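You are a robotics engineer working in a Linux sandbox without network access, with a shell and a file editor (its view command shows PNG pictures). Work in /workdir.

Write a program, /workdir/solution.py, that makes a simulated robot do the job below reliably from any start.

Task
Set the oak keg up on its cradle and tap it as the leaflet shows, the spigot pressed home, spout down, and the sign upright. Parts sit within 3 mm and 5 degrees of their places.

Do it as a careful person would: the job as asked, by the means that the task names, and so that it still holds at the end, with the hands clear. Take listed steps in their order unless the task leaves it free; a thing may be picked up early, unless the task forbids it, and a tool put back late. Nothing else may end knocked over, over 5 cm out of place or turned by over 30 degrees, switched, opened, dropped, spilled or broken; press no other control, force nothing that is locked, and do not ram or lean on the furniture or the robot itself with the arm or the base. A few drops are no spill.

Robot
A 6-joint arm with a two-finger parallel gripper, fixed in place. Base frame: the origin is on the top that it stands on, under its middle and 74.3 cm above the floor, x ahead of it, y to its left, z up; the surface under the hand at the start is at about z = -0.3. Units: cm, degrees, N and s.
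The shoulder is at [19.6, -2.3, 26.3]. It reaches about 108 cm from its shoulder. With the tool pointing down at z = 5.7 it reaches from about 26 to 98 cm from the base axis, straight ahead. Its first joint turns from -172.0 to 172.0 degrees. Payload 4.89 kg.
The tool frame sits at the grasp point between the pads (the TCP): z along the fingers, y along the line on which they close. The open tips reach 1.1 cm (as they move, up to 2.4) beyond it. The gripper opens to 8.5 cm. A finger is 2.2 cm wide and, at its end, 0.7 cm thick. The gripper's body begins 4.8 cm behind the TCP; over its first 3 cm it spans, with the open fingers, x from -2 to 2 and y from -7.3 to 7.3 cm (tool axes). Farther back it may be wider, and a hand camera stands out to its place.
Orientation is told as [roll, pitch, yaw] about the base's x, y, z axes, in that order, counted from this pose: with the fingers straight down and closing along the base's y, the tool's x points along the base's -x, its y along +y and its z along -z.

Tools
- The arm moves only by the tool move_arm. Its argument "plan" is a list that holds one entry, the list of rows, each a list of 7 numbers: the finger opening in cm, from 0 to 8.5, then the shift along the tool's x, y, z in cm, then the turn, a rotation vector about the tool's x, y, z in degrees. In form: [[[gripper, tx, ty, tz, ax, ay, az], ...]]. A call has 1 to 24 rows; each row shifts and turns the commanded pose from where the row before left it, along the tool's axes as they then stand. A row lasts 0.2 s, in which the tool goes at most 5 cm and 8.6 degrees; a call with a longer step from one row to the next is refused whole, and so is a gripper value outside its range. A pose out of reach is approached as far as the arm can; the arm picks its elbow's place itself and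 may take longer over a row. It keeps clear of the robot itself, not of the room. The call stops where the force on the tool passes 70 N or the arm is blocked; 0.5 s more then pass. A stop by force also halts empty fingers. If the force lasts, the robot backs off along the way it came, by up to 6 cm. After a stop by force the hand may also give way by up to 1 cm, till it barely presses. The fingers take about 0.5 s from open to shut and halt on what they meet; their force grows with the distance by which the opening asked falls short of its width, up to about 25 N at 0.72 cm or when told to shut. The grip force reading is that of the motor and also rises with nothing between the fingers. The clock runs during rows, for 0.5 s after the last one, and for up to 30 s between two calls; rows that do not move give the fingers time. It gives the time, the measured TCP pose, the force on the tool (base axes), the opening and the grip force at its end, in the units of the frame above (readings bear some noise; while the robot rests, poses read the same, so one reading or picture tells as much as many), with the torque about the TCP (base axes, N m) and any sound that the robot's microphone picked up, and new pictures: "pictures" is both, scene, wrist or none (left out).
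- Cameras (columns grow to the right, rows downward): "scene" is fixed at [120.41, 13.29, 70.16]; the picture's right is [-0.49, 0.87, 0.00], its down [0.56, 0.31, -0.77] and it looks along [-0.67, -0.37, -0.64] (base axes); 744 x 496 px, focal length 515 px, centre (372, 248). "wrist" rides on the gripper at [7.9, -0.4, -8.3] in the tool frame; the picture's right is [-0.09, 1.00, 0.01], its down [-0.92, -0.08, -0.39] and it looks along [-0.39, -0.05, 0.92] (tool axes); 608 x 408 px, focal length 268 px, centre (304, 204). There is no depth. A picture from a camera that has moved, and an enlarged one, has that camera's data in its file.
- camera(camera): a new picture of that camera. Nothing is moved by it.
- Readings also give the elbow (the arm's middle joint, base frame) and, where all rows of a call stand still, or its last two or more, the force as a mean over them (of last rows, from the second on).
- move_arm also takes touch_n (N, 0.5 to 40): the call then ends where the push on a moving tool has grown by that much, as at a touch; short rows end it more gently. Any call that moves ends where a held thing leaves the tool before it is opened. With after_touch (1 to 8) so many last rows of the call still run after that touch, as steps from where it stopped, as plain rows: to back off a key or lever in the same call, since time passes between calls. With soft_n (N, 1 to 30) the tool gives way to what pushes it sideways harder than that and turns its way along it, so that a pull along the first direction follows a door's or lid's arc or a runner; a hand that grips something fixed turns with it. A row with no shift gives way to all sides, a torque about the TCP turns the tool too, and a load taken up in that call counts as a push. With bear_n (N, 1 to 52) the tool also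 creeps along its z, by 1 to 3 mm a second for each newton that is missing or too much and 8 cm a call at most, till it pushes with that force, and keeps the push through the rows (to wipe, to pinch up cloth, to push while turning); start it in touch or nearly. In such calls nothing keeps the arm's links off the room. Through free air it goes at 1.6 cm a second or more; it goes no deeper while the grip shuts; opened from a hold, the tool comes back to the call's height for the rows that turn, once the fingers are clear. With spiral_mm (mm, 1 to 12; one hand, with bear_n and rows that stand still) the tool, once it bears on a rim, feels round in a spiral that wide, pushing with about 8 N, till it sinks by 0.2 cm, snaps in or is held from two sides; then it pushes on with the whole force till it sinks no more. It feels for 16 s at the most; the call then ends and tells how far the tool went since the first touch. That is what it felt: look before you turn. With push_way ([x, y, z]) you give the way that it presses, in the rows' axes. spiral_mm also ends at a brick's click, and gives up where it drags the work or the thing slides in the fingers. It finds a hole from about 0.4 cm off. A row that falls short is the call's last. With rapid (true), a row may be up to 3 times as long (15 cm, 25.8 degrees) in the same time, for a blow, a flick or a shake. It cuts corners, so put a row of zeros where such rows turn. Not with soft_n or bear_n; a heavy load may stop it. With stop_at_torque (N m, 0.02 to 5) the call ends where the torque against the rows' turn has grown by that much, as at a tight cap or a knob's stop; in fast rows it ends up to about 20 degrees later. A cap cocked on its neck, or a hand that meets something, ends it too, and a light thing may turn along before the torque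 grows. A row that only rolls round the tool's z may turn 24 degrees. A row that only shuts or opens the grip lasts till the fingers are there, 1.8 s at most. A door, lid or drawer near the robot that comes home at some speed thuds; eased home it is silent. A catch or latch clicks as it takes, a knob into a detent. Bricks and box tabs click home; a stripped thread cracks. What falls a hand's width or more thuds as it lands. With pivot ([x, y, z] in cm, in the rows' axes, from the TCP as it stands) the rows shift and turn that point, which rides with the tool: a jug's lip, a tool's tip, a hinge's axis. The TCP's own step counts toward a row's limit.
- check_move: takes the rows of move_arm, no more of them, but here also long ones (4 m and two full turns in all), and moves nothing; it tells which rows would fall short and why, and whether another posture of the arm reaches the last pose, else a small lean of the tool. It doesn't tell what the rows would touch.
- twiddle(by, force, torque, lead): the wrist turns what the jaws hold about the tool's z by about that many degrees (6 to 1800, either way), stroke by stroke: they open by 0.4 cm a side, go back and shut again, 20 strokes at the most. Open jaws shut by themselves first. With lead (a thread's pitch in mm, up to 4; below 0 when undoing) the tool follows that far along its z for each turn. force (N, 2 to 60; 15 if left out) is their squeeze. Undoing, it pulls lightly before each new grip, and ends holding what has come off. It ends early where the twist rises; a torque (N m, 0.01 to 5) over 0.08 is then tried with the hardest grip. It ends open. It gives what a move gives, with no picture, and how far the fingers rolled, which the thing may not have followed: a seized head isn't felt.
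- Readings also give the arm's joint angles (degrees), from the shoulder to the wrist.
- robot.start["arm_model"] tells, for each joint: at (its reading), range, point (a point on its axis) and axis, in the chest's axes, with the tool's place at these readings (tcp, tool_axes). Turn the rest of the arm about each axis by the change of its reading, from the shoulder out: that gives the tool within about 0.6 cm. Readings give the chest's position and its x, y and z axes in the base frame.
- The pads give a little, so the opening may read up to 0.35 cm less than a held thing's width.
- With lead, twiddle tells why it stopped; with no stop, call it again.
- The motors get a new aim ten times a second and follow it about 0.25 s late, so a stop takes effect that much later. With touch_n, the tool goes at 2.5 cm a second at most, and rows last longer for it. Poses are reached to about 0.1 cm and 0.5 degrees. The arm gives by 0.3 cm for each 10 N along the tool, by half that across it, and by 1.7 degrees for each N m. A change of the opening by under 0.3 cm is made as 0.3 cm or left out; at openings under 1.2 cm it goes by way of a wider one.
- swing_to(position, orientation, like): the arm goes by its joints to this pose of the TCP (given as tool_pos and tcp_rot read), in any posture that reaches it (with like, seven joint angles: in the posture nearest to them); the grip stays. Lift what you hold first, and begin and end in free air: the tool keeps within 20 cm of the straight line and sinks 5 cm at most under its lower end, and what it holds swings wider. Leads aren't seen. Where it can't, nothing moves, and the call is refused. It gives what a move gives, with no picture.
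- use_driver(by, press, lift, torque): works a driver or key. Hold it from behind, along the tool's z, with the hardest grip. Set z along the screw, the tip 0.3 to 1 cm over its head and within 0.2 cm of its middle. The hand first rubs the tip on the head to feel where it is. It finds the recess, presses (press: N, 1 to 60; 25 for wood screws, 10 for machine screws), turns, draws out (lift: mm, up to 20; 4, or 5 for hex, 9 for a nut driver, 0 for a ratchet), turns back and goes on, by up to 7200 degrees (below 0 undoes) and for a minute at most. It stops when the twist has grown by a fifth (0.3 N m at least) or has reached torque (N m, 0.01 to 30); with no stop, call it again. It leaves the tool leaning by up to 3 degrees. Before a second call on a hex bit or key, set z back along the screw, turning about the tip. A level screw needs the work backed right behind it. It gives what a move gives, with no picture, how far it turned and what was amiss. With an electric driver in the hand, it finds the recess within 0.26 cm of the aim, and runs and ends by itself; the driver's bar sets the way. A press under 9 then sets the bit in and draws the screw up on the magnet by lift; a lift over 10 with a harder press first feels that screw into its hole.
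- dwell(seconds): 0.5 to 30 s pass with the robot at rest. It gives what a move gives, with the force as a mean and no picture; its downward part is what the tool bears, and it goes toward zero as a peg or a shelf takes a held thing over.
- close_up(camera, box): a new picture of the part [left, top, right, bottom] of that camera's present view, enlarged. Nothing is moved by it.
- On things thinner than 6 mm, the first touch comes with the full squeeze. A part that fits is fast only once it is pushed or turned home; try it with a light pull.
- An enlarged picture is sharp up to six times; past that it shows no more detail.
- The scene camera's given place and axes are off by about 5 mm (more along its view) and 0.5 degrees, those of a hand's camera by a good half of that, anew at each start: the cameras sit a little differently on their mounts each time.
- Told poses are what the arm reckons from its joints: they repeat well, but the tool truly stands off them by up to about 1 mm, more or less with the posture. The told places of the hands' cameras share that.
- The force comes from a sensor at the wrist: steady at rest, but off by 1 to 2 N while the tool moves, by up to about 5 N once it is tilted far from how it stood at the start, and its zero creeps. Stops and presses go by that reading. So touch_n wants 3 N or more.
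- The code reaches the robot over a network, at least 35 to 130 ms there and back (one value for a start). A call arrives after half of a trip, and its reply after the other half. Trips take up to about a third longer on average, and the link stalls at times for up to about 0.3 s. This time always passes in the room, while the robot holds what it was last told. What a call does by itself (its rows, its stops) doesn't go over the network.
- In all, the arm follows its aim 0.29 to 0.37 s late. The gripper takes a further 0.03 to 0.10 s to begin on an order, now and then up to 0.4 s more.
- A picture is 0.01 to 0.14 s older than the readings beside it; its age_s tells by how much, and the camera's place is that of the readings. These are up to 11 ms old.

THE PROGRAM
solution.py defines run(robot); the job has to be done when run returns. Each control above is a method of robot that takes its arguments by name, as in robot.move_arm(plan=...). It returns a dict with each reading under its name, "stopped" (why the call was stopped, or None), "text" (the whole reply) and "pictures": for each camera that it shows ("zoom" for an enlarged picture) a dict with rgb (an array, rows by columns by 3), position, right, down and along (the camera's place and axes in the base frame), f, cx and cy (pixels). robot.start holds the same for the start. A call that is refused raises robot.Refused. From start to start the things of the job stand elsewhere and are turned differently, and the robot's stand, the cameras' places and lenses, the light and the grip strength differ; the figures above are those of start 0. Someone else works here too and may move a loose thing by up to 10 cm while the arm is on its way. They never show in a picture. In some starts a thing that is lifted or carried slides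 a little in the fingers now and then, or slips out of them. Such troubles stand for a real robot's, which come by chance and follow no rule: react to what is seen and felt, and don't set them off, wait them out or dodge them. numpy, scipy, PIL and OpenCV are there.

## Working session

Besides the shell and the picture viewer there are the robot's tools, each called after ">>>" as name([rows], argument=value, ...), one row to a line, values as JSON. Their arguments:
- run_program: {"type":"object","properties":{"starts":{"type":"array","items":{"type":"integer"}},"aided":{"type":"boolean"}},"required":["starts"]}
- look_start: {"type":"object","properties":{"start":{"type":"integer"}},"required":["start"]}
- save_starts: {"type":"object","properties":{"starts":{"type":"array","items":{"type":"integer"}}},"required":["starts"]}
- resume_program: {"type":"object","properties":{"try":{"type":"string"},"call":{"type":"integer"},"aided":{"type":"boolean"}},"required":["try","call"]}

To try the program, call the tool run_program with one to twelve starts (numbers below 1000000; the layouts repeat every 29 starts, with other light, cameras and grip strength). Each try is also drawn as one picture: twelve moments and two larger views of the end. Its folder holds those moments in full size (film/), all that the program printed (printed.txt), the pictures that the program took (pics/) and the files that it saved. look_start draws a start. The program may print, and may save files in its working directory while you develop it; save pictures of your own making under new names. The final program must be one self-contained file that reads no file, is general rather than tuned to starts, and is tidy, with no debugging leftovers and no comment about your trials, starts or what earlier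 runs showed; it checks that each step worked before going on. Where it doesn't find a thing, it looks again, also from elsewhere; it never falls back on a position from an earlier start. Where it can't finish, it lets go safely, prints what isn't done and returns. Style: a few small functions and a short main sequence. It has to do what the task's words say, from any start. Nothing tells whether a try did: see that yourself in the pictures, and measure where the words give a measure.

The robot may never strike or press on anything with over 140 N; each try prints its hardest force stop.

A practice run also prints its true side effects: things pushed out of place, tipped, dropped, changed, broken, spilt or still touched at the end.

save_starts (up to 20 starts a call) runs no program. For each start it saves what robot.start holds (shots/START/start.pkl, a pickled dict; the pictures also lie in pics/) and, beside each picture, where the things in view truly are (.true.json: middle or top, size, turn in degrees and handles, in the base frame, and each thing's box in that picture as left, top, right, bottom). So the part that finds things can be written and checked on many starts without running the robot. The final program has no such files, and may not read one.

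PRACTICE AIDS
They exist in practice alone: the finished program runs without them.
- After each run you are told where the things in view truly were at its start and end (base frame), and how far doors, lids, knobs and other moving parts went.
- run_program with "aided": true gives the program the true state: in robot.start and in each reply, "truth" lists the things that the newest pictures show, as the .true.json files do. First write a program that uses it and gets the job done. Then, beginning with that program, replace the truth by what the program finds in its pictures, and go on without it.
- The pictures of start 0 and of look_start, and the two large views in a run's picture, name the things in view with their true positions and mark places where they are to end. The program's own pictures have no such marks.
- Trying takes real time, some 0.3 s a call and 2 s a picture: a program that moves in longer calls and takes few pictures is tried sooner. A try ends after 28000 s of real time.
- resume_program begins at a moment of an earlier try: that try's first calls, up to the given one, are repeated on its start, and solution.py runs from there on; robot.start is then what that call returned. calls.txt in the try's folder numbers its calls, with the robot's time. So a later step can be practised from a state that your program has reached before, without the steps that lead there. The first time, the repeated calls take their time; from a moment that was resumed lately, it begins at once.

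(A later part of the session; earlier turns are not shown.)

```bash
cd /workdir && cat src/50_arm.py src/60_bench.py src/90_main.py
```

```text
# ---------------------------------------------------------------- the robot

class Arm:
    """The robot's controls, in poses of the base frame."""

    def __init__(self, robot):
        self.robot, self.reading = robot, robot.start
        self.aim, self.opening, self.heard = self.tool, 8.5, ''
        self.first = {name: View(picture, np.eye(4), Shape()) for name, picture in robot.start['pictures'].items()}
        self.mounts = {name: np.eye(4) for name in self.first}          # how the cameras sit off their told poses
        self.lens = inv(self.tool) @ self.first['wrist'].told

    @property
    def tool(self):
        roll, pitch, yaw = self.reading['tcp_rot']
        return shift(*self.reading['tool_pos']) @ turn(z=yaw) @ turn(y=pitch) @ turn(x=roll) @ DOWN

    @property
    def joints(self):
        return joints_for(self.aim, 1 if self.reading['joint angles'][5] > 0 else -1)

    @property
    def width(self):
        return float(np.clip(self.reading['width'], 0, 8.5))

    @property
    def force(self):
        return np.array(self.reading.get('mean force', self.reading['wrist_force']))

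    def follow(self, poses, **options):
        """Go through the poses; tell why the robot stopped, if it did."""
        for first in range(0, len(poses), 24):
            way = [self.aim] + poses[first:first + 24]
            self.reading = self.robot.move_arm(plan=self.plan(way), **options)
            self.heard += str(self.reading.get('heard', ''))
            self.aim = way[-1]
            if self.reading['stopped']:
                passed = [pose for a, b in zip(way, way[1:]) for pose in [a] + straight(a, b, 0.04, 0.3)]
                self.aim = min(passed, key=lambda pose: norm((pose - self.tool) * [5, 5, 5, 1]))
            miss = offset(self.aim, self.tool)
            if 'bear_n' in options or norm(self.force) < 7 and (norm(miss[:3]) > 0.35 or norm(miss[3:]) > 1.5):
                self.aim = self.tool
            elif norm(self.force) < 7 and norm((way[0] - way[-1])[:3, 3]) > 3:
                self.aim = self.aim @ nudge(0.3 * miss)
            if self.reading['stopped']:
                break
        return self.reading['stopped']

    def plan(self, way):
        return [[[float(self.opening), *offset(a, b).tolist()] for a, b in zip(way, way[1:])]]

    def slide_to(self, pose, step=3.0, **options):
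        return self.follow(straight(self.aim, pose, step), **options)

    def settle_at(self, pose):
        """Come as near to a pose close by as the arm's smallest steps allow."""
        for _ in range(3):
            miss = (offset(self.tool, pose).reshape(2, 3) @ self.tool[:3, :3].T)
            miss *= np.abs(miss) > [[0.065], [0.3]]
            if miss.any():
                self.follow([self.aim @ nudge(0.7 * (miss @ self.tool[:3, :3]).ravel())])

    def feel(self, *steps):
        """Make small steps, rest, and tell the force."""
        poses = [shift(*way) @ self.aim for way in np.cumsum([np.zeros(3), *steps], axis=0)]
        self.follow(poses[1:] + poses[-1:] * 6)
        return self.force

    def set_opening(self, opening):
        self.opening = float(np.clip(opening, 0, 8.5))
        self.follow([self.aim])

    def allows(self, poses):
        """Whether the robot would go through the poses without meeting itself."""
        way = [self.aim] + poses[::-1][::len(poses) // 24 + 1][::-1]
        return 'would fall short' not in self.robot.check_move(plan=self.plan(way))

    def view(self, picture, camera='wrist'):
        hand = hand_shape(round(self.width, 1)).moved(self.tool)
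        return View(picture, self.mounts[camera], hand if camera == 'wrist' else hand + arm_shape(self.joints))

    def look(self, points=None, camera='wrist'):
        """A view, enlarged round the points where there are any."""
        if points is not None:
            whole = self.first[camera]
            pose = (self.tool @ self.lens if camera == 'wrist' else whole.told) @ self.mounts[camera]
            pixels = np.clip(whole.project(apply(whole.told @ inv(pose), points)), 0, whole.size)
            half = whole.size * np.clip(0.6 * ((np.ptp(pixels, axis=0) + 10) / whole.size).max(), 1 / 12, 1 / 2)
            middle = np.clip((pixels.min(0) + pixels.max(0)) / 2, half, whole.size - half)
            if half[0] < 0.45 * whole.size[0]:
                box = np.r_[middle - half, middle + half].round().astype(int).tolist()
                return self.view(self.robot.close_up(camera=camera, box=box)['pictures']['zoom'], camera)
        return self.view(self.robot.camera(camera=camera)['pictures'][camera], camera)


# ---------------------------------------------------------------- knowing the bench

UP = np.array([0.0, 0.0, 1.0])
RESTING = [0.3, 0.3, 0.1, 1, 1, 4]          # spreads for a thing on a known level surface,
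FREE = [0.3, 0.3, 0.3, 3, 3, 3]             # for one that may lie any way,
UNMOVED = [0.2, 0.2, 0.03, 0.3, 0.3, 2]     # for one that has been measured,
FITTED = [0.1, 0.1, 0.05, 1, 1, 1]          # for one that sits in its place,
IN_HAND = [0.1, 0.04, 0.1, 0.7, 2, 0.7]     # and, in the axes of the tool, for one between the pads
TIGHT = 20                                  # the push beyond which a fit counts as tight
HOVER = 2.2                                 # how far before its place a carried thing halts
TALLEST = 27                                # the height of the leaflet on its easel
BENCH_HALF, WALL_Y = (64, 42), 39           # the bench round the board, and where the wall's sills begin


def slanted(azimuth, slant):
    return (turn(z=azimuth) @ turn(y=slant))[:3, 2]


class Bench:
    """Where everything is, and moves of the arm among it."""

    def __init__(self, robot):
        self.arm = Arm(robot)
        self.things, self.held, self.hold, self.held_width = [], None, None, 0
        self.scale = 0.965          # the kit's size against its models
        self.scene_doubt = 1.0      # how far off the scene camera's views may be
        self.headroom = 0           # how tall the things may be that are not yet found
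        self.barred = []            # tool poses that the arm has failed to get to

    @property
    def board(self):
        return self.things[0]

    @property
    def top(self):
        """The frame on the bench's top under the board."""
        return self.on_board(z=-BOARD_THICKNESS)

    @property
    def level(self):
        return self.board.pose[2, 3] - BOARD_THICKNESS * self.scale if self.things else 0

    def on_board(self, x=0.0, y=0.0, z=0.0):
        return self.board.pose @ scaled(shift(x, y, z), self.scale)

    def spot(self, pose, *how):
        """The place for a thing at a fixed pose, reached from above."""
        return Place(self.board, inv(self.board.pose) @ pose, *how)

    def named(self, name):
        return [thing for thing in self.things if thing.name == name]

    def holder_seats(self, thing):
        """The thing's pose in its holder, or that of a holder under the thing that comes in it."""
        pairs = [(one, holder, scaled(KINDS[one.name].holder[1], self.scale))
                 for one in self.things for holder in self.things if holder.name in KINDS[one.name].holder[:1]]
        return ([holder.pose @ seat for one, holder, seat in pairs if one is thing and holder.known]
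                + [one.pose @ inv(seat) for one, holder, seat in pairs if holder is thing and one.known])

    def riders(self, base):
        """The things that are fitted on a part, and those on them."""
        on_it = [thing for thing in self.things if thing.fitted and thing.place.base is base and base.grips]
        return [one for thing in on_it for one in [thing] + self.riders(thing)]

    def over_board(self, thing):
        return self.board.body.gap(thing.body.corners * [1, 1, 0] + self.board.middle * UP, 1) < 0

    def loose(self):
        return [thing for thing in self.things if thing.grips and thing.known and not thing.fitted]

    def bodies(self, *but):
        """The things that stand about; one that is missed counts where it was till it has been sought."""
        but += self.held, *self.riders(self.held)
        there = [thing for thing in self.things if thing.pose is not None and not thing.sought and thing not in but]
        return sum((thing.body for thing in there), MOUNTING)

    def obstacles(self, *but):
        top = block((-200, 200), (-200, 200), (-10, self.headroom))
        if not self.things:
            return MOUNTING + top
        return self.bodies(*but) + (top + block((-200, 200), (WALL_Y, 200), (0, 150))).moved(self.top)

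    def room(self):
        """A function that tells the clearance of the robot and of what it holds; low over the bench it counts less."""
        obstacles = self.obstacles()
        load = apply(self.hold, self.held.shape.skin) if self.held else np.array([[0, 0, 2.0]])
        opening = self.arm.width if self.held else max(self.arm.width, self.arm.opening)
        return lambda joints: min(clearance(joints, opening, obstacles, load),
                                  1.2 + 0.18 * (apply(tool_at(joints), load)[:, 2].min() - self.level))

    def travel(self, tool, posture=1, tries=3):
        """Go to a tool pose by a clear way, halting where the wrist has to have turned over; tell whether it got there."""
        arm = self.arm
        turning = posture * arm.joints[4] < 0
        for way in itertools.islice(routes(arm.joints, joints_for(tool, posture), self.room()), 5):
            poses = [tool_at(joints) for joints in way if not turning or posture * joints[4] < 20]
            if arm.allows(poses):
                stopped = arm.follow(poses)
                self.check_hold()
                if stopped:
                    raise Trouble(f'the arm was stopped: {stopped}')
                return not turning or tries > 0 and self.travel(tool, posture, tries - 1)
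        return False

    def approach(self, posture, before, tool, after):
        """Travel to the pose before a tool pose; that is barred unless the arm can go on through it."""
        if self.travel(before, posture) and self.arm.allows([tool, after]):
            return True
        self.barred.append(tool)
        return False

    def bars(self, tool):
        return any(norm(offset(barred, tool) / [3, 3, 3, 15, 15, 15]) < 1 for barred in self.barred[-8:])

    def keep_above(self, headroom):
        """Rise over things up to that height, wherever they may be, and stay there from now on."""
        rise = self.level + headroom + 6 - self.arm.aim[2, 3]
        if rise > 0 and not self.travel(shift(z=rise) @ self.arm.aim):
            self.face(55 * slanted(heading(self.arm.aim[:3, 3]), 90), distance=headroom + 18)
        self.headroom = headroom

    def lose_held(self):
        """Count the held thing as lost under the hand: where it was taken, in its place, or on the bench."""
        thing, self.held = self.held, None
        held = self.arm.tool @ self.hold
        under = [pose for pose in (thing.pose, thing.place.goal) if norm((held - pose)[:2, 3]) < 2]
        fall = (under + [shift(*held[:2, 3], self.level) @ thing.rests[0]])[0] @ inv(thing.pose)
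        for one in self.riders(thing) + [thing]:
            one.pose, one.known, one.fitted = fall @ one.pose, False, False

    def check_hold(self):
        """Notice when the fingers have closed further than the held thing lets them."""
        thing = self.held
        if thing and self.arm.width < self.held_width - 0.45:
            self.lose_held()
            raise Trouble(f'the {thing.name} has slipped out')

    def face(self, point, side=UP, distance=25.0, roll=None, screen=Shape()):
        """Bring the hand camera to where it sees the point from about that side; tell whether it got there."""
        now, options = self.arm.joints, []
        leans = [(0, 0)] + [(azimuth, lean) for lean in (18, 36, 54) for azimuth in range(0, 360, 30)]
        for (azimuth, lean), yaw, aside in itertools.product(leans, range(0, 360, 30), (4, 20)):
            tool = turn(*np.cross(UP, slanted(azimuth, 90)) * lean) @ turn(z=yaw) @ DOWN
            sight = (tool @ turn(y=-aside))[:3, 2]
            for far in (1, 1.3) if angle(-sight, side) < 45 else ():
                pose = shift(*(point - far * distance * sight - apply(tool, self.arm.lens[:3, 3]))) @ tool
                joints = joints_for(pose)
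                if leeway(joints).min() > 0:
                    cost = angle(-sight, side) + 0.15 * lean + 50 * (far - 1) + 0.08 * np.abs(joints - now).sum()
                    options.append((cost + (0 if roll is None else 0.4 * abs(joints[5] - roll)), pose))
        room = self.room()
        poses = (pose for _, pose in sorted(options, key=lambda option: option[0])
                 if not screen.hides((pose @ self.arm.lens)[:3, 3], point[None])[0] and room(joints_for(pose)) > 2)
        return any(self.travel(pose) for pose in itertools.islice(poses, 8))


# ---------------------------------------------------------------- the job

# The leaflet's steps: part, what it goes on, its seat there, how far it enters, the push, the way in.
STEPS = [('rail', 'board', shift(-RAIL_X, 0, -SLOT_DEPTH) @ turn(z=90), SLOT_DEPTH, 10),
         ('rail', 'board', shift(RAIL_X, 0, -SLOT_DEPTH) @ turn(z=90), SLOT_DEPTH, 10),
         ('saddle', 'board', shift(0, SADDLE_Y, SADDLE_Z), 1.4, 10),
         ('saddle', 'board', shift(0, -SADDLE_Y, SADDLE_Z), 1.4, 10),
         ('dish', 'board', shift(0, TAP_Y, -SLOT_DEPTH), SLOT_DEPTH, 8),
         ('keg', 'board', shift(z=KEG_Z), 1.5, 0),
         ('spigot', 'keg', shift(0, HEAD_Y - 3.95, TAP_Z), 1.9, 15, (0, 1, 0), TAP_HOLE),
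         ('handle', 'spigot', shift(z=1.2 - 1.77), 1.8, 1.3),
         ('bung', 'keg', shift(z=NECK_TOP - 1), 1.0, 30),
         ('peg', 'bung', shift(z=1.0), 1.6, 25),
         ('sign', 'board', shift(*SIGN_AT, -SLOT_DEPTH), SLOT_DEPTH, 8)]


def assign_places(bench):
    """The parts in the leaflet's order, each with its place."""
    parts = []
    for name, base, seat, entry, *how in STEPS:
        parts.append(next(thing for thing in bench.named(name) if thing not in parts))
        parts[-1].place = Place(bench.named(base)[0], scaled(seat, bench.scale), entry * bench.scale, *how)
    return parts


def sits(part):
    """Whether a part is in its place. Its seat holds it there, so once it has been seen home only a clear miss counts."""
    settled = part.fitted and part.name != 'keg'
    limits = (0.4, 0.55, 6) if settled else (0.22, 0.4, 4) if part.tries < 3 else (0.3, 0.5, 5)
    return part.known and np.less(part.place.miss(part), limits).all()


def recover(bench):
    """Put down what is still in the hand, and find what is lost."""
    free_hand(bench)
    for thing in bench.things:
        thing.sought = not thing.known and (thing.sought or not find_again(bench, thing, thing.rests, rounds=1))


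def advance(bench, part):
    """Bring a part nearer to being fitted, or move a thing that is in its way."""
    place = part.place
    if not part.known and not find_again(bench, part, part.rests):
        raise GiveUp(f'the {part.name} was not found')
    part.sought = False
    if place.push > TIGHT and place.miss(part)[1] < place.entry - 0.15:
        return press_home(bench, part)
    others = [thing for thing in bench.loose() if thing is not part]
    near = [thing for thing in others if thing.body.gap(np.array([part.middle, place.goal[:3, 3]]), 9) < 9]
    for thing in [thing for thing in others if bench.over_board(thing) and not thing.tries] + [part] + near:
        if move(bench, thing, [place] if thing is part else stops(bench, thing)):
            return None
    raise GiveUp(f'no grip takes the {part.name} to its place')


def assemble(bench, parts):
    """Work at the first part that does not sit in its place, till all do."""
    for _ in range(50):
        try:
            recover(bench)
            for part in parts:
                part.fitted = sits(part)
            part = next((part for part in parts if not part.fitted), None)
            if part is None:
                return
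            part.tries += 1
            if part.tries > 12:
                raise GiveUp(f'the {part.name} could not be fitted')
            advance(bench, part)
        except Trouble as trouble:
            print(trouble)


def review(bench):
    """Look once more at all that lies open to view; the cradle is as right as the keg on it."""
    keg, dish, spigot, handle, bung, peg = (bench.named(name)[0] for name in 'keg dish spigot handle bung peg'.split())
    inspect(bench, keg, [bung, peg])
    inspect(bench, handle, [spigot, dish])


def insist(step, bench):
    """Repeat a step, a few times at most, till it meets no trouble."""
    for _ in range(3):
        try:
            return step(bench)
        except Trouble as trouble:
            print(trouble)
    raise GiveUp('the trouble does not end')


def run(robot):
    bench = Bench(robot)
    try:
        insist(survey, bench)
        parts = assign_places(bench)
        assemble(bench, parts)
        insist(review, bench)
        assemble(bench, parts)
    except (GiveUp, robot.Refused) as reason:
        print(reason)
    free_hand(bench)
    with suppress(Trouble):
        bench.keep_above(TALLEST)
    for part in bench.things: part.place and part.known and print('DBG final', part.name, np.round(part.place.miss(part), 2), part.known)
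    undone = Counter(step[0] for step in STEPS) - Counter(thing.name for thing in bench.things if thing.fitted)
    print('Not fitted: ' + ', '.join(undone.elements()) if undone else 'The keg is set up and tapped.')
```

```bash
cd /workdir && cat src/70_finding.py; cat src/20_kit.py
```

```text
# ---------------------------------------------------------------- finding things

COARSE, FINE = 0.4, 0.2         # the pitches of reliefs for large and for small things

# From where the board is measured: azimuth from the robot's side, slant, height, and roll of the wrist.
HIGH_STATIONS = [(0, 0, 42, 0), (0, 0, 42, 120), (100, 35, 42, 90), (0, 40, 42, 0), (-100, 35, 42, -90), (180, 20, 42, -120)]
LOW_STATIONS = [(0, 15, 22, -100), (0, 0, 22, 60)]

# Things whose ends differ by an opening alone: its rim, the way that it faces, and the move that swaps the ends.
OPENINGS = {'keg': (TAP_HOLE, (0, -1, 0), turn(z=180)), 'dish': (DISH_RIM, UP, shift(*DISH_RIM.middle) @ turn(x=180))}


def sight_board(bench, views, near=None):
    """The board's pose in the views, wherever it is or near a pose, and its agreement."""
    shape = KINDS['board'].shape.moved(scale=bench.scale)
    if near is None:
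        found = Relief(views, shift(45), 60, 100, 0.5).candidates(shape, shift(z=1), range(0, 360, 3), 4)
    else:
        relief = Relief(views, near, 20, 22, 0.25)
        found = [one for z in np.arange(-4, 4.1, 0.5) for one in relief.candidates(shape, shift(z=z), (-2, -1, 0, 1, 2), 1)]
    spread, reach = ([1, 1, 0.5, 0.1, 0.1, 2], 0.8) if near is None else ([1, 1, 1, 1, 1, 1], 0.4)
    fits = [fit_pose(shape, views, pose, spread, reach) for _, pose in sorted(found, key=lambda one: -one[0])[:4]]
    return max(fits, key=lambda fit: fit[1], default=(None, 0))


def levelled(pose, z=None):
    return shift(*pose[:2, 3], pose[2, 3] if z is None else z) @ turn(z=heading(pose[:3, 0]))


def find_board(bench):
    """The board's rough pose, proposed by the scene camera or else by the hand camera, and confirmed from above."""
    def outlooks():
        yield [bench.arm.look(camera='scene')]
        for azimuth in 0, -45, 45, -90, 90:
            if bench.face(SHOULDER * [1, 1, 0] + 55 * slanted(azimuth, 90), distance=55):
                yield [bench.arm.look()]
                yield [bench.arm.look(camera='scene')]

    for views in outlooks():
        pose, agreed = sight_board(bench, views)
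        if agreed > 0.3 and bench.face(levelled(pose, 1)[:3, 3], distance=43):
            pose, agreed = sight_board(bench, [bench.arm.look()], levelled(pose, 1))
            if agreed > 0.55:
                return levelled(pose, 1)
    raise Trouble('the board was not found')


def calibrate(bench, stations, earlier=()):
    """Measure the board's pose, the kit's size and how the hand camera sits; return the sightings of the board."""
    rough, arm, sightings = bench.board.pose, bench.arm, list(earlier)
    corners = grid((-11, 11), (-15, 10), [0]).reshape(-1, 3)
    middle, front = apply(rough, corners.mean(0)), heading(SHOULDER - rough[:3, 3])
    for azimuth, slant, height, roll in stations:
        if bench.face(middle, slanted(front + azimuth, slant), height / np.cos(np.radians(slant)), roll):
            view = arm.look(apply(rough, corners))
            pose, agreed = sight_board(bench, [view], rough)
            if agreed > 0.55:
                sightings.append((view, apply(inv(view.pose) @ pose, corners * bench.scale)))
    if len(sightings) < 4:
        raise Trouble('the board could not be measured')

    def misses(x):
        board = apply(rough @ shift(*x[:3]) @ turn(z=x[3]), corners * (bench.scale + x[4]))
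        pairs = [(apply(inv(view.told @ nudge(x[5:])), board), seen) for view, seen in sightings]
        angles = np.ravel([a[:, :2] / a[:, 2:] - b[:, :2] / b[:, 2:] for a, b in pairs])
        return np.r_[angles / 0.001, x[5:] / 0.5]

    x = least_squares(misses, np.zeros(11), loss='soft_l1').x
    print('DBG calib', len(sightings), x.round(3), np.abs(misses(x)).max(), bench.scale + x[4])
    bench.scale += x[4]
    bench.things[0] = Thing('board', bench.scale, rough @ shift(*x[:3]) @ turn(z=x[3]))
    arm.mounts['wrist'] = nudge(x[5:])
    return sightings


def calibrate_scene(bench, views):
    """Measure how the scene camera sits, by its views of the board."""
    pose, _ = sight_board(bench, views, bench.board.pose)
    pose, agreed = fit_pose(bench.board.shape, views, bench.board.pose if pose is None else pose, [0.5] * 6, 0.3,
                            bench.bodies(bench.board))
    print('DBG scene', offset(bench.board.pose, pose).round(2), agreed, offset(views[0].told, bench.board.pose @ inv(pose) @ views[0].told).round(2))
    if agreed > DOUBTFUL:
        bench.arm.mounts['scene'] = inv(views[0].told) @ bench.board.pose @ inv(pose) @ views[0].told
        bench.scene_doubt = 0.12


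def fly_over(bench, side=UP):
    """Views of the whole bench."""
    spots = [(x, y) for y, xs in ((-14, (-44, -22, 0, 22, 44)), (14, (44, 22, 0, -22, -44))) for x in xs]
    views = []
    for x, y in spots:
        spot = bench.top @ shift(x, y)
        if bench.face(spot[:3, 3], side, 43 / side[2]):
            views += [bench.arm.look(), bench.arm.look(apply(spot, circle(14, 0).edges[:, :3]))]
    return views


def sharpest(views, point, screen, count=6):
    seeing = [view for view in views if view.sees(point[None], screen)[0]]
    return sorted(seeing, key=lambda view: norm(view.pose[:3, 3] - point) / view.focal)[:count]


def could_rest(bench, thing, pose):
    """Whether in that pose the thing would lie on the bench or on something else, and neither inside of the other."""
    skin, others = apply(pose, thing.shape.skin), bench.bodies(thing)
    height = skin[:, 2].min() - bench.level
    depths = [thing.shape.gap(apply(inv(pose) @ other.pose, other.shape.skin), 1)
              for other in bench.loose() if other is not thing and other.name not in OPENINGS]
    depths.append(bench.bodies(thing, *bench.named('dish')).gap(apply(pose, [thing.shape.middle]), 1))
    return height > -0.5 and min(height, others.gap(skin, 1)) < 0.9 and min(depths) > -0.35


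def distinct(thing, found, count):
    """The best of the scored poses that differ from each other."""
    kept = []
    for score, pose in sorted(found, key=lambda one: -one[0]):
        if len(kept) < count and all(norm(thing.likeness(pose, other) - other) > 0.7 for _, other in kept):
            kept.append((score, pose))
    return kept


def level_candidates(bench, thing, relief, rests):
    """Scored poses of a thing in one of its rests, on the bench or on a fixture."""
    supports = [other for other in bench.things if other.floors and other.known]
    floors = [(0, ~relief.footprint(sum((support.body for support in supports), Shape())))]
    floors += [(z, relief.footprint(support.body)) for support in supports for z in support.floors if thing.grips]
    step = min(15, np.degrees(2.2 * relief.pitch / thing.shape.radius))
    found = []
    for (z, where), rest in itertools.product(floors, rests):
        if where.any() and (rest[2, 2] > 0.99 or z in (0, bench.board.floors[-1])):
            yaws = np.arange(0, (thing.repeat or 1) if abs(rest[2, 2]) > 0.99 else 360, step)
            found += relief.candidates(thing.shape, shift(z=z) @ rest, yaws, 25, where)
    others = bench.bodies(thing, *supports)
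    return [(score, pose) for score, pose in found if others.gap(apply(pose, thing.shape.skin), 1) > -0.35]


def proposals(bench, thing, relief, rests):
    """Poses at which the relief's views seem to show the thing, with their merits, the best first."""
    found = [(0.6, pose, UNMOVED) for pose in bench.holder_seats(thing)]
    found += [(*one, RESTING) for one in distinct(thing, level_candidates(bench, thing, relief, rests), 6 + 2 * len(rests))]
    if len(rests) > 1 and max(relief.size) < 300:       # a patch can be searched in all attitudes
        found += [(*one, FREE) for one in distinct(thing, tumbled(thing.shape, relief), 20)]
    screen, others, fits = bench.bodies(thing), bench.bodies(thing, *[one for one in bench.things if one.floors]), []
    for score, pose, spread in found:
        views = sharpest(relief.views, apply(pose, thing.shape.middle), others)
        fitted, agreed = fit_pose(thing.shape, views, pose, spread, 0.4, screen)
        fits += [(score * agreed ** 2, one) for one in (fitted, pose)]
    return sorted(fits, key=lambda fit: -fit[0])


def close_ups(bench, things):
    """A view of each thing from where the camera is; over the board, they are set right by the board's edges."""
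    board, views = bench.board, [bench.arm.look(thing.body.corners) for thing in things]
    pose, agreed = board.pose, 0
    if bench.over_board(things[0]):
        pose, agreed = fit_pose(board.shape, [bench.arm.look(board.body.corners)], board.pose, [0.07, 0.07, 0.03, 0, 0, 0.1],
                                0.25, bench.bodies(board))
        print('DBG   register', offset(board.pose, pose).round(2), round(agreed, 2))
    for view in views:
        view.pose, view.doubt = board.pose @ inv(pose) @ view.pose if agreed > LIKELY else view.pose, 0.06
    return views


def look_closely(bench, things):
    """Give each of the things its views from two sides of the first, other ones each time."""
    first, seen = things[0], []
    front, heights = heading(SHOULDER - first.middle) + 35 * first.looks, first.body.corners[:, 2]
    crown = np.r_[first.middle[:2], heights.max() - 0.3 * np.ptp(heights)]
    screen = bench.bodies(first, *bench.riders(first))
    for azimuth in 50, -50, 140, -140:
        if len(seen) < 2 and bench.face(crown, slanted(front + azimuth, 38), 19 + first.shape.radius, screen=screen):
            seen.append(close_ups(bench, things))
    for number, thing in enumerate(things):
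        thing.views = [views[number] for views in seen]


def find_neck(bench, keg):
    """The keg's pose, rolled about its axis to where its neck shows, from its sides if need be."""
    neck, screen = NECK.moved(scale=bench.scale) + Shape(keg.shape.solids[:1]), bench.bodies(keg)
    pose, agreed = refit(keg.shape, keg.views, keg.pose, FREE, screen)

    def rolled(roll):
        return fit_pose(neck, keg.views, pose @ turn(y=roll), [0.1, 0.05, 0.05, 0.2, 3, 0.2], 0.4, screen, pose @ turn(y=roll))

    print('DBG   neck', round(agreed, 2), round(rolled(0)[1], 2))
    if agreed < DOUBTFUL or rolled(0)[1] > LIKELY:
        return pose
    for side in 90, -90:
        if bench.face(pose[:3, 3], slanted(heading(pose[:3, 1]) + side, 55), 34):
            keg.views += close_ups(bench, [keg])
    print('DBG   necks', [(roll, round(float(rolled(roll)[1]), 2)) for roll in range(0, 360, 5) if rolled(roll)[1] > 0.3])
    return max(map(rolled, range(0, 360, 5)), key=lambda fit: fit[1])[0]


def inspect(bench, thing, others=()):
    """Measure a thing's pose from close by, and check on that occasion that other things have stayed put."""
    look_closely(bench, [thing, *others])
    for other in others:
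        pose, agreed = fit_pose(other.shape, other.views, other.pose, FITTED, 0.3, bench.bodies(other))
        print('DBG   also', other.name, offset(other.pose, pose).round(2), round(agreed, 2))
        moved = norm(apply(pose - other.pose, other.shape.middle)) > 0.25 or angle(pose[:3, 2], other.pose[:3, 2]) > 4
        other.known = agreed > DOUBTFUL and not moved
        other.pose = pose if other.known and agreed > SURE else other.pose
    guess = find_neck(bench, thing) if thing.name == 'keg' else thing.pose
    pose, agreed = refit(thing.shape, thing.views, guess, FREE, bench.bodies(thing))
    print('DBG   seen', thing.name, offset(thing.pose, pose).round(2), round(agreed, 2))
    thing.known = agreed > (LIKELY if norm(apply(pose - thing.pose, thing.shape.middle)) < 0.7 else SURE)
    thing.pose, thing.looks = (pose, 0) if thing.known else (thing.pose, thing.looks + 1)
    return thing.known


def find_opening(bench, thing, rim, facing, swap):
    """Turn the thing's pose end for end if its opening is at the other end."""
    rim = rim.moved(scale=bench.scale)

    def shows(pose):
        outward = pose[:3, :3] @ facing
        if outward[2] < -0.7 or not bench.face(apply(pose, rim.middle), UP + outward, 26):
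            return 0.3
        view = bench.arm.look(apply(pose, rim.corners))
        return refit(rim, [view], pose, [0.1, 0.1, 0.1, 0, 0, 0], bench.bodies(thing))[1]

    agreed = shows(thing.pose)
    print('DBG opening', agreed)
    if agreed < LIKELY and shows(thing.pose @ swap) > agreed + 0.1:
        thing.pose = thing.pose @ swap


def find_top_edge(sign):
    """Note the lettering of the standing sign; later, turn its pose over if the lettering is upside down."""
    middle = shift(*sign.shape.middle)
    view = min(sign.views, key=lambda view: abs(abs(angle(view.pose[:3, 3] - sign.middle, sign.pose[:3, 1]) - 90) - 90))
    side = np.sign((view.pose[:3, 3] - sign.middle) @ sign.pose[:3, 1])
    points = grid(side * np.linspace(-2.4, 2.4, 48), [0.3 * side], np.linspace(-1.5, 1.5, 30))[:, 0]
    letters = cv2.blur(read(view.tones, view.project(apply(sign.pose @ middle, points))).sum(2), (3, 3))
    if sign.lettering is None:
        sign.lettering = letters - letters[::-1, ::-1]
    if (letters * sign.lettering).sum() < 0:
        sign.pose = sign.pose @ middle @ turn(y=180) @ inv(middle)


def examine(bench, thing, guesses, wide_views):
    """Look closely at one spot; return the agreement, pose and views of the guess or other pose that fits best."""
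    def best_of(guesses, spread):
        fits = [fit_pose(thing.shape, thing.views, guess, spread, 0.4, bench.bodies(thing)) for guess in guesses]
        fits = [(agreed - 0.03 * (tilt(pose) > 20), pose) for pose, agreed in fits if could_rest(bench, thing, pose)]
        return max(fits, key=lambda fit: fit[0], default=(0, thing.pose))

    thing.pose = guesses[0]
    look_closely(bench, [thing])
    agreed, pose = best_of([find_neck(bench, thing)] if thing.name == 'keg' else guesses, RESTING)
    print('DBG found', thing.name, [len(guesses)], round(agreed, 2), apply(pose, thing.shape.middle).round(2), round(tilt(pose), 1))
    if agreed < SURE and thing.grips and thing.views:
        views = thing.views + sharpest(wide_views, thing.middle, Shape(), 3)
        relief = relief_of(bench, views, 0.06 + 0.015 * thing.shape.radius, thing.middle, 3 + thing.shape.radius)
        other = best_of([pose for _, pose in distinct(thing, tumbled(thing.shape, relief), 20)], FREE)
        print('DBG tumbled', thing.name, round(other[0], 2), apply(other[1], thing.shape.middle).round(2), round(tilt(other[1]), 1))
        agreed, pose = other if other[0] > max(agreed, LIKELY) + 0.05 else (agreed, pose)
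    return agreed, pose, thing.views


def find(bench, thing, relief, rests):
    """Go through the proposals for a thing till a close look confirms one; those at one spot share that look."""
    last, seen = thing.pose, []
    found = proposals(bench, thing, relief, rests)
    left = [pose for merit, pose in found[:24] if merit > max(0.03, 0.4 * found[0][0])]
    while left and len(seen) < 4 and all(agreed < SURE for agreed, *_ in seen):
        here = np.array([norm(apply(pose - left[0], thing.shape.middle)) < 2 for pose in left])
        seen.append(examine(bench, thing, list(itertools.compress(left, here)), relief.views))
        left = list(itertools.compress(left, ~here))
    agreed, pose, thing.views = max(seen, key=lambda one: one[0], default=(0, None, []))
    thing.known = agreed > LIKELY
    thing.pose = pose if thing.known else last
    if thing.known and thing.name in OPENINGS:
        find_opening(bench, thing, *OPENINGS[thing.name])
    if thing.known and thing.name == 'sign':
        find_top_edge(thing)
    if thing.known and any(norm(apply(seat - pose, thing.shape.middle)) < 0.6 for seat in bench.holder_seats(thing)):
        thing.home = thing.pose
    return thing.known


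def look_around(bench, point, first):
    """Views of the bench round a point, from above and from three sides."""
    spot, views = shift(*point[:2], bench.level), []
    for side in [UP] + [slanted(first + azimuth, 28) for azimuth in (0, 120, 240)]:
        if bench.face(spot[:3, 3], side, 38):
            views += [bench.arm.look(), bench.arm.look(apply(spot, circle(12, 0).edges[:, :3]))]
    return views


def relief_of(bench, views, pitch, patch=None, half=24):
    """The relief of the bench or of a patch of it, with what is known blanked; the keg may be in front of anything low."""
    known = [thing for thing in bench.things if thing.known and (pitch < COARSE or thing.name == 'leaflet')]
    screen = sum((Shape(edges=thing.body.edges) if thing.floors else thing.body for thing in known), MOUNTING + TRUNK)
    if patch is None:
        return Relief(views, bench.top, *BENCH_HALF, pitch, screen)
    return Relief(views, shift(*patch[:2], bench.level), half, half, pitch, screen)


def new_reliefs(bench, pitch, spots=(), rounds=3):
    """Reliefs from new views, round the spots and all over the bench, in each round from other sides."""
    front = heading(-bench.top[:3, 1])
    for azimuth in (0, 70, -70)[:rounds]:
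        for spot in spots:
            yield relief_of(bench, look_around(bench, spot, front + azimuth), pitch, spot)
        yield relief_of(bench, fly_over(bench, slanted(front + azimuth, 25)), pitch)


def find_again(bench, thing, rests, rounds=3):
    """Search for a thing where it was last or else on the fixtures, and all over the bench; tell whether it was found."""
    headroom, seen = bench.headroom, thing.pose is not None
    spots = [thing.middle] if seen else [one.middle for one in bench.things if one.floors and one.known and thing.grips]

    def still_there():
        return seen and inspect(bench, thing)

    try:
        bench.keep_above(max(headroom, np.ptp(thing.shape.corners[:, 2]) + 4))
        reliefs = new_reliefs(bench, COARSE if thing.name == 'keg' else FINE, spots, rounds)
        return still_there() or any(find(bench, thing, relief, rests) or still_there() for relief in reliefs)
    finally:
        bench.headroom = headroom


def find_leaflet(bench, relief):
    """The leaflet, which is the tallest thing on the bench and has a size of its own."""
    for relief in itertools.chain([relief], new_reliefs(bench, COARSE)):
        found = [(merit, size, pose) for size in (0.94, 0.965, 0.99)
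                 for merit, pose in proposals(bench, Thing('leaflet', size), relief, [np.eye(4)])]
        merit, size, pose = max(found, key=lambda one: one[0], default=(0, 0, None))
        print('DBG leaflet', np.round(sorted(-one[0] for one in found)[:8], 3), size, Thing('leaflet', size, pose).middle.round(1))
        if merit > 0.04:
            return Thing('leaflet', size, pose)
    raise GiveUp('the leaflet was not found')


def survey(bench):
    """Find everything on the bench: first the board, then what is tall, then the rest."""
    bench.keep_above(TALLEST)
    bench.things = [Thing('board', bench.scale, find_board(bench))]
    sightings = calibrate(bench, HIGH_STATIONS)
    views = fly_over(bench)
    from_afar = bench.arm.look(bench.board.body.corners, 'scene')
    relief = relief_of(bench, views, COARSE)
    bench.things.append(find_leaflet(bench, relief))
    bench.headroom, keg, on_chock = 16, Thing('keg', bench.scale), [shift(z=CHOCK_Z * bench.scale)]
    bench.things.append(keg)
    if not find(bench, keg, relief, on_chock) and not find_again(bench, keg, on_chock):
        raise GiveUp('the keg was not found')
    bench.things.append(Thing('chock', bench.scale, levelled(keg.pose, bench.level)))
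    bench.headroom, keg.home = 8, keg.pose
    views += [view for view, _ in calibrate(bench, LOW_STATIONS, sightings)]
    for view in views:
        view.pose = view.told @ bench.arm.mounts['wrist']
    for names in ('rack', 'rail', 'rail', 'saddle', 'saddle', 'stand', 'spigot', 'sign'), ('dish', 'bung', 'peg', 'handle'):
        relief = relief_of(bench, views, FINE)
        for name in names:
            bench.things.append(Thing(name, bench.scale))
            find(bench, bench.things[-1], relief, bench.things[-1].rests[:1])
    calibrate_scene(bench, [from_afar, bench.arm.look(bench.board.body.corners, 'scene')])
    bench.headroom = 0


# ---------------------------------------------------------------- the kit, at its largest size

@dataclass
class Grip:
    """A place for the pads: a frame whose y they close along, the width there, how far the tips go past it."""
    frame: np.ndarray
    width: float
    depth: float
    cost: float = 0


@dataclass
class Kind:
    """A thing as it stands when fitted, z up. It looks the same after a turn by repeat (0 if it is round)."""
    shape: Shape
    repeat: int = 360
    grips: tuple = ()
    falls: tuple = ()       # the turns by which it may come to lie otherwise than upright
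    floors: tuple = ()      # the heights over the bench at which parts stand on it or in it
    holder: tuple = ()      # the holder that it comes in and its seat there,
    stands: bool = True     # and whether it stays upright without one


ALONG_Y = turn(x=-90)
BOARD_THICKNESS, SLOT_DEPTH, CHOCK_Z = 1.6, 0.8, 6.65
RAIL_X, SADDLE_Y, SADDLE_Z, TAP_Y, SIGN_AT = 4.5, 4.5, 0.4, -11.25, (6.8, -12.8)
KEG_Z, HEAD_Y, TAP_Z, NECK_TOP = 9.07, -7.25, -2.42, 8.6
STAVE = [(5.98, 2.41), (5.86, 3.41), (5.35, 6.81), (5.05, 8.17)]
KEG_DIP = 0.33          # how far the keg's front sinks for each cm that it slides back on its saddles
TAP_HOLE = circle(0.725, HEAD_Y).moved(shift(z=TAP_Z) @ ALONG_Y)
NECK = lathe((1.755, 5.6), (1.755, 8.14)) + lathe((2.005, 8.14), (2.005, NECK_TOP), rims=[0, 1]) + circle(1.14, NECK_TOP)
DISH_RIM = circle(2.16, 2.37)
ON_SIDE, ON_END, ON_HEAD, TOPPLING = (90, 0, 0), (0, 90, 0), (180, 0, 0), (130, 0, 0)
MAKESHIFT = 150         # the cost of a grip that only serves to get a thing out of a corner

KINDS = {
    'board': Kind(
        block((-11, 11), (-15, 10), (-BOARD_THICKNESS, 0)) + rectangle(0, -2.5, 0, 11, 12.5, 0.5)
        + rectangle(0, -2.5, -BOARD_THICKNESS, 11, 12.5, 1) + rectangle(0, TAP_Y, 0, 2.525, 2.525)
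        + rectangle(RAIL_X, 0, 0, 0.755, 8.575) + rectangle(-RAIL_X, 0, 0, 0.755, 8.575)
        + rectangle(*SIGN_AT, 0, 3.075, 0.35), floors=(BOARD_THICKNESS - SLOT_DEPTH, BOARD_THICKNESS)),
    'leaflet': Kind(
        Shape([np.array([(x, y, z) for x in (-20.9, 20.9) for y, z in ((0, 0), (0, 0.3), (15.1, 26.4), (19.2, 0))])])
        + rectangle(0, -15.05, 0, 20.9, 15.05, 1).moved(shift(z=0.3) @ turn(x=-120))),
    'chock': Kind(block((-5.9, 5.9), (-5.2, 5.2), (0, 0.6)) + block((-4.6, 4.6), (-5.2, 5.2), (0, 2.2))),
    'rack': Kind(
        plank(1.4, (-7, 7, 0, 2.8, 2.8), (7, 8.2, 0, 0.3, 0.3)) + circle(0.55, 2.8)
        + circle(0.38, 2.8).moved(shift(5)), floors=(1.15,)),
    'stand': Kind(plank(1.2, (-4, 4, 0, 1.4, 1.4), (4, 5.2, 0, 0.3, 0.3)), 180, floors=(0.4,)),
    'rail': Kind(
        plank(0.705, (-3.75, 3.75, 0, 4, 4), (3.75, 5.26, 0, 2.6, 2.6), (5.26, 8.51, 0, 4, 4)), 180,
        [Grip(shift(x, 0, 3), 1.4, 0.9, 5 * abs(x)) for x in (0, -2.5, 2.5, -7, 7)]
        + [Grip(shift(x, 0, 2) @ ALONG_Y, 4.0, 0.45, 40 + abs(x)) for x in (0, -7, 7)], (ON_SIDE, ON_END, ON_HEAD)),
    'saddle': Kind(
        plank(0.705, (-1.15, 1.15, 0, 3, 3), (1.15, 3.26, 0, 3, 3.88), (3.26, 3.75, 0, 3.88, 4.38),
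              (3.75, 4.85, 1.4, 4.38, 5.5), (4.85, 5.26, 1.4, 5.5, 5.5), (5.26, 6.61, 0, 5.5, 5.5)), 180,
        [Grip(shift(x, 0, z), 1.4, 1.0, 6 * abs(x)) for x, z in ((0, 1.9), (-2, 2.2), (2, 2.2), (-5.3, 4), (5.3, 4))]
        + [Grip(shift(x, 0, 2.75) @ ALONG_Y, 5.5, 0.45, 40) for x in (-5.8, 5.8)], (ON_SIDE, ON_END, ON_HEAD)),
    'dish': Kind(
        lathe((2.39, 0), (2.405, 2.37), rims=[0, 1]) + DISH_RIM, 0,
        [Grip(shift(z=z), 4.8, 0.85, cost) for z, cost in ((2, 0), (1.2, 30), (0.4, 30))]
        + [Grip(shift(1.6, 0, 1.185) @ ALONG_Y, 2.37, 0.7, MAKESHIFT)], (ON_SIDE, ON_HEAD)),
    'keg': Kind(
        (lathe(*[(r, -y) for r, y in STAVE[::-1]], (6.02, 0), *STAVE, rims=[0, 1, 2, 3, 5, 6, 7, 8])
         + circle(4.1, 8.26) + circle(4.1, -8.26)).moved(ALONG_Y) + NECK, 360,
        [Grip(shift(z=8.3) @ turn(z=yaw), 4.0, 1.3, 0.1 * abs(yaw)) for yaw in range(-90, 90, 15)],
        ((0, 120, 0), (0, -120, 0), ON_SIDE, (-90, 0, 0)), holder=('chock', shift(z=CHOCK_Z)), stands=False),
    'spigot': Kind(
        plank(1.305, (-1.205, 1.205, -1.18, 1.2, 1.2)) + circle(0.54, 1.2) + lathe((0.55, -2.8), (0.55, -1.2), rims=[0])
        + (lathe((1.055, 1.3), (1.055, 3.92), (0.92, 4.05), rims=[0, 1])
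           + lathe((0.675, 4.05), (0.675, 5.68), (0.54, 5.82), rims=[0, 2])).moved(ALONG_Y), 360,
        [Grip(turn(z=90), 2.4, 0.6), Grip(shift(y=2.26), 7.12, 0.6, 40), Grip(shift(z=-0.8) @ ALONG_Y, 4.0, 0.6, MAKESHIFT)]
        + [Grip(shift(y=y) @ turn(y=roll) @ turn(z=90), width, 0.5, MAKESHIFT)
           for y, width in ((2.7, 2.11), (5.4, 1.35)) for roll in (0, 90)],
        (ON_END, (0, -90, 0), (0, 180, 0), ON_SIDE), holder=('rack', shift(-5.5, 0, 4)), stands=False),
    'handle': Kind(
        lathe((0.47, 0), (0.47, 1.77), rims=[0]) + lathe((0.8, 1.77), (0.8, 2.43), rims=[0, 1])
        + rounded_block((-1.695, 1.695), (-0.59, 0.59), (2.5, 4.1), 0.27), 180,
        [Grip(shift(z=3.3), 1.2, 0.6), Grip(shift(z=3.3) @ turn(z=90), 3.4, 1.0, 5), Grip(shift(z=2.05) @ ALONG_Y, 4.1, 0.4, MAKESHIFT)]
        + [Grip(shift(z=0.5) @ turn(z=yaw), 0.94, 0.3, MAKESHIFT) for yaw in (0, 90)],
        ((98, 0, 0), (0, 66, 0), ON_END, ON_HEAD, TOPPLING)),
    'bung': Kind(
        lathe((0.88, 0), (1.0, 0.12), (1.0, 1), rims=[1]) + lathe((1.505, 1), (1.505, 2.6), rims=[0, 1])
        + circle(0.33, 0) + circle(0.47, 2.6), 0,
        [Grip(shift(z=1.9), 3.0, 0.6), Grip(shift(z=1.3) @ ALONG_Y, 2.6, 0.6, MAKESHIFT)], (ON_SIDE, (58, 0, 0), ON_HEAD)),
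    'peg': Kind(
        lathe((0.305, 0), (0.305, 1.6), rims=[0]) + lathe((0.705, 1.6), (0.705, 3.2), (0.5, 3.4), rims=[0, 1, 2]), 0,
        [Grip(shift(z=2.5), 1.4, 0.6), Grip(shift(z=1.7) @ ALONG_Y, 3.4, 0.5, MAKESHIFT), Grip(shift(z=0.3), 0.61, 0.5, MAKESHIFT)],
        (ON_SIDE, ON_HEAD, TOPPLING)),
    'sign': Kind(
        plank(0.3, (-3, 3, 0, 5.5, 5.5)), 180,
        [Grip(shift(x, 0, 4.3), 0.6, 0.9, 10 * abs(x)) for x in (0, -1.8, 1.8)]
        + [Grip(shift(z=2.75), 0.6, 0.9, 30), Grip(shift(z=4.3) @ turn(z=90), 6.0, 0.9, 40)]
        + [Grip(shift(x, 0, 2.75) @ ALONG_Y, 5.5, 0.9, 40) for x in (-1.8, 1.8)],
        (ON_SIDE, ON_END, ON_HEAD), holder=('stand', shift(z=0.4))),
}


def scaled(pose, scale):
    return shift(*(pose[:3, 3] * (scale - 1))) @ pose


class Thing:
    """One thing on the bench, at the kit's size."""

    def __init__(self, name, scale, pose=None):
        kind = KINDS[name]
        self.name, self.pose, self.repeat = name, pose, kind.repeat
        self.known = pose is not None
        self.home, self.place = None, None          # its pose in its holder, and where it is to go
        self.fitted, self.sought, self.tries = False, False, 0
        self.views, self.looks, self.lettering = [], 0, None
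        self.shape = kind.shape.moved(scale=scale)
        self.grips = [Grip(scaled(grip.frame, scale), grip.width * scale, grip.depth * scale, grip.cost)
                      for grip in kind.grips]
        self.floors = [z * scale for z in kind.floors]
        self.spins = np.array([turn(z=yaw) for yaw in range(0, 360, self.repeat or 15)])
        self.rests = [self.resting(turn(*fall)) for fall in ((0, 0, 0), *kind.falls)]

    @property
    def body(self):
        return self.shape.moved(self.pose)

    @property
    def middle(self):
        return apply(self.pose, self.shape.middle)

    def resting(self, attitude):
        """Its pose in this attitude on a floor, with its middle over the origin."""
        x, y, _ = apply(attitude, self.shape.middle)
        return shift(-x, -y, -apply(attitude, self.shape.corners)[:, 2].min()) @ attitude

    def likenesses(self, pose):
        """The poses in which it looks as in this one; those of a round thing begin with its y axis level."""
        return pose @ turn(z=0 if self.repeat else heading(pose[2])) @ self.spins

    def likeness(self, pose, near):
        """The one of them that is nearest to another pose."""
        yaw = heading((inv(pose) @ near)[:3, 0])
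        return pose @ turn(z=round(yaw / self.repeat) * self.repeat if self.repeat else yaw)


@dataclass
class Place:
    """Where a thing goes: its seat on a base, how far it enters there, with what push and along which way."""
    base: Thing
    seat: np.ndarray
    entry: float = 0
    push: float = 0
    inward: tuple = (0, 0, -1)
    mark: Shape = None      # what to aim by, where the base's own edges are hidden

    @property
    def goal(self):
        return self.base.pose @ self.seat

    @property
    def way(self):
        return self.base.pose[:3, :3] @ self.inward

    def miss(self, thing):
        """How far the thing is short of this place or, where it can slide, off along it; how far in all; by what angle."""
        goal = thing.likeness(self.goal, thing.pose)
        off = apply(goal - thing.pose, thing.shape.middle)
        return off @ self.way if self.push else abs(off @ goal[:3, 1]), norm(off), norm(offset(goal, thing.pose)[3:])
```

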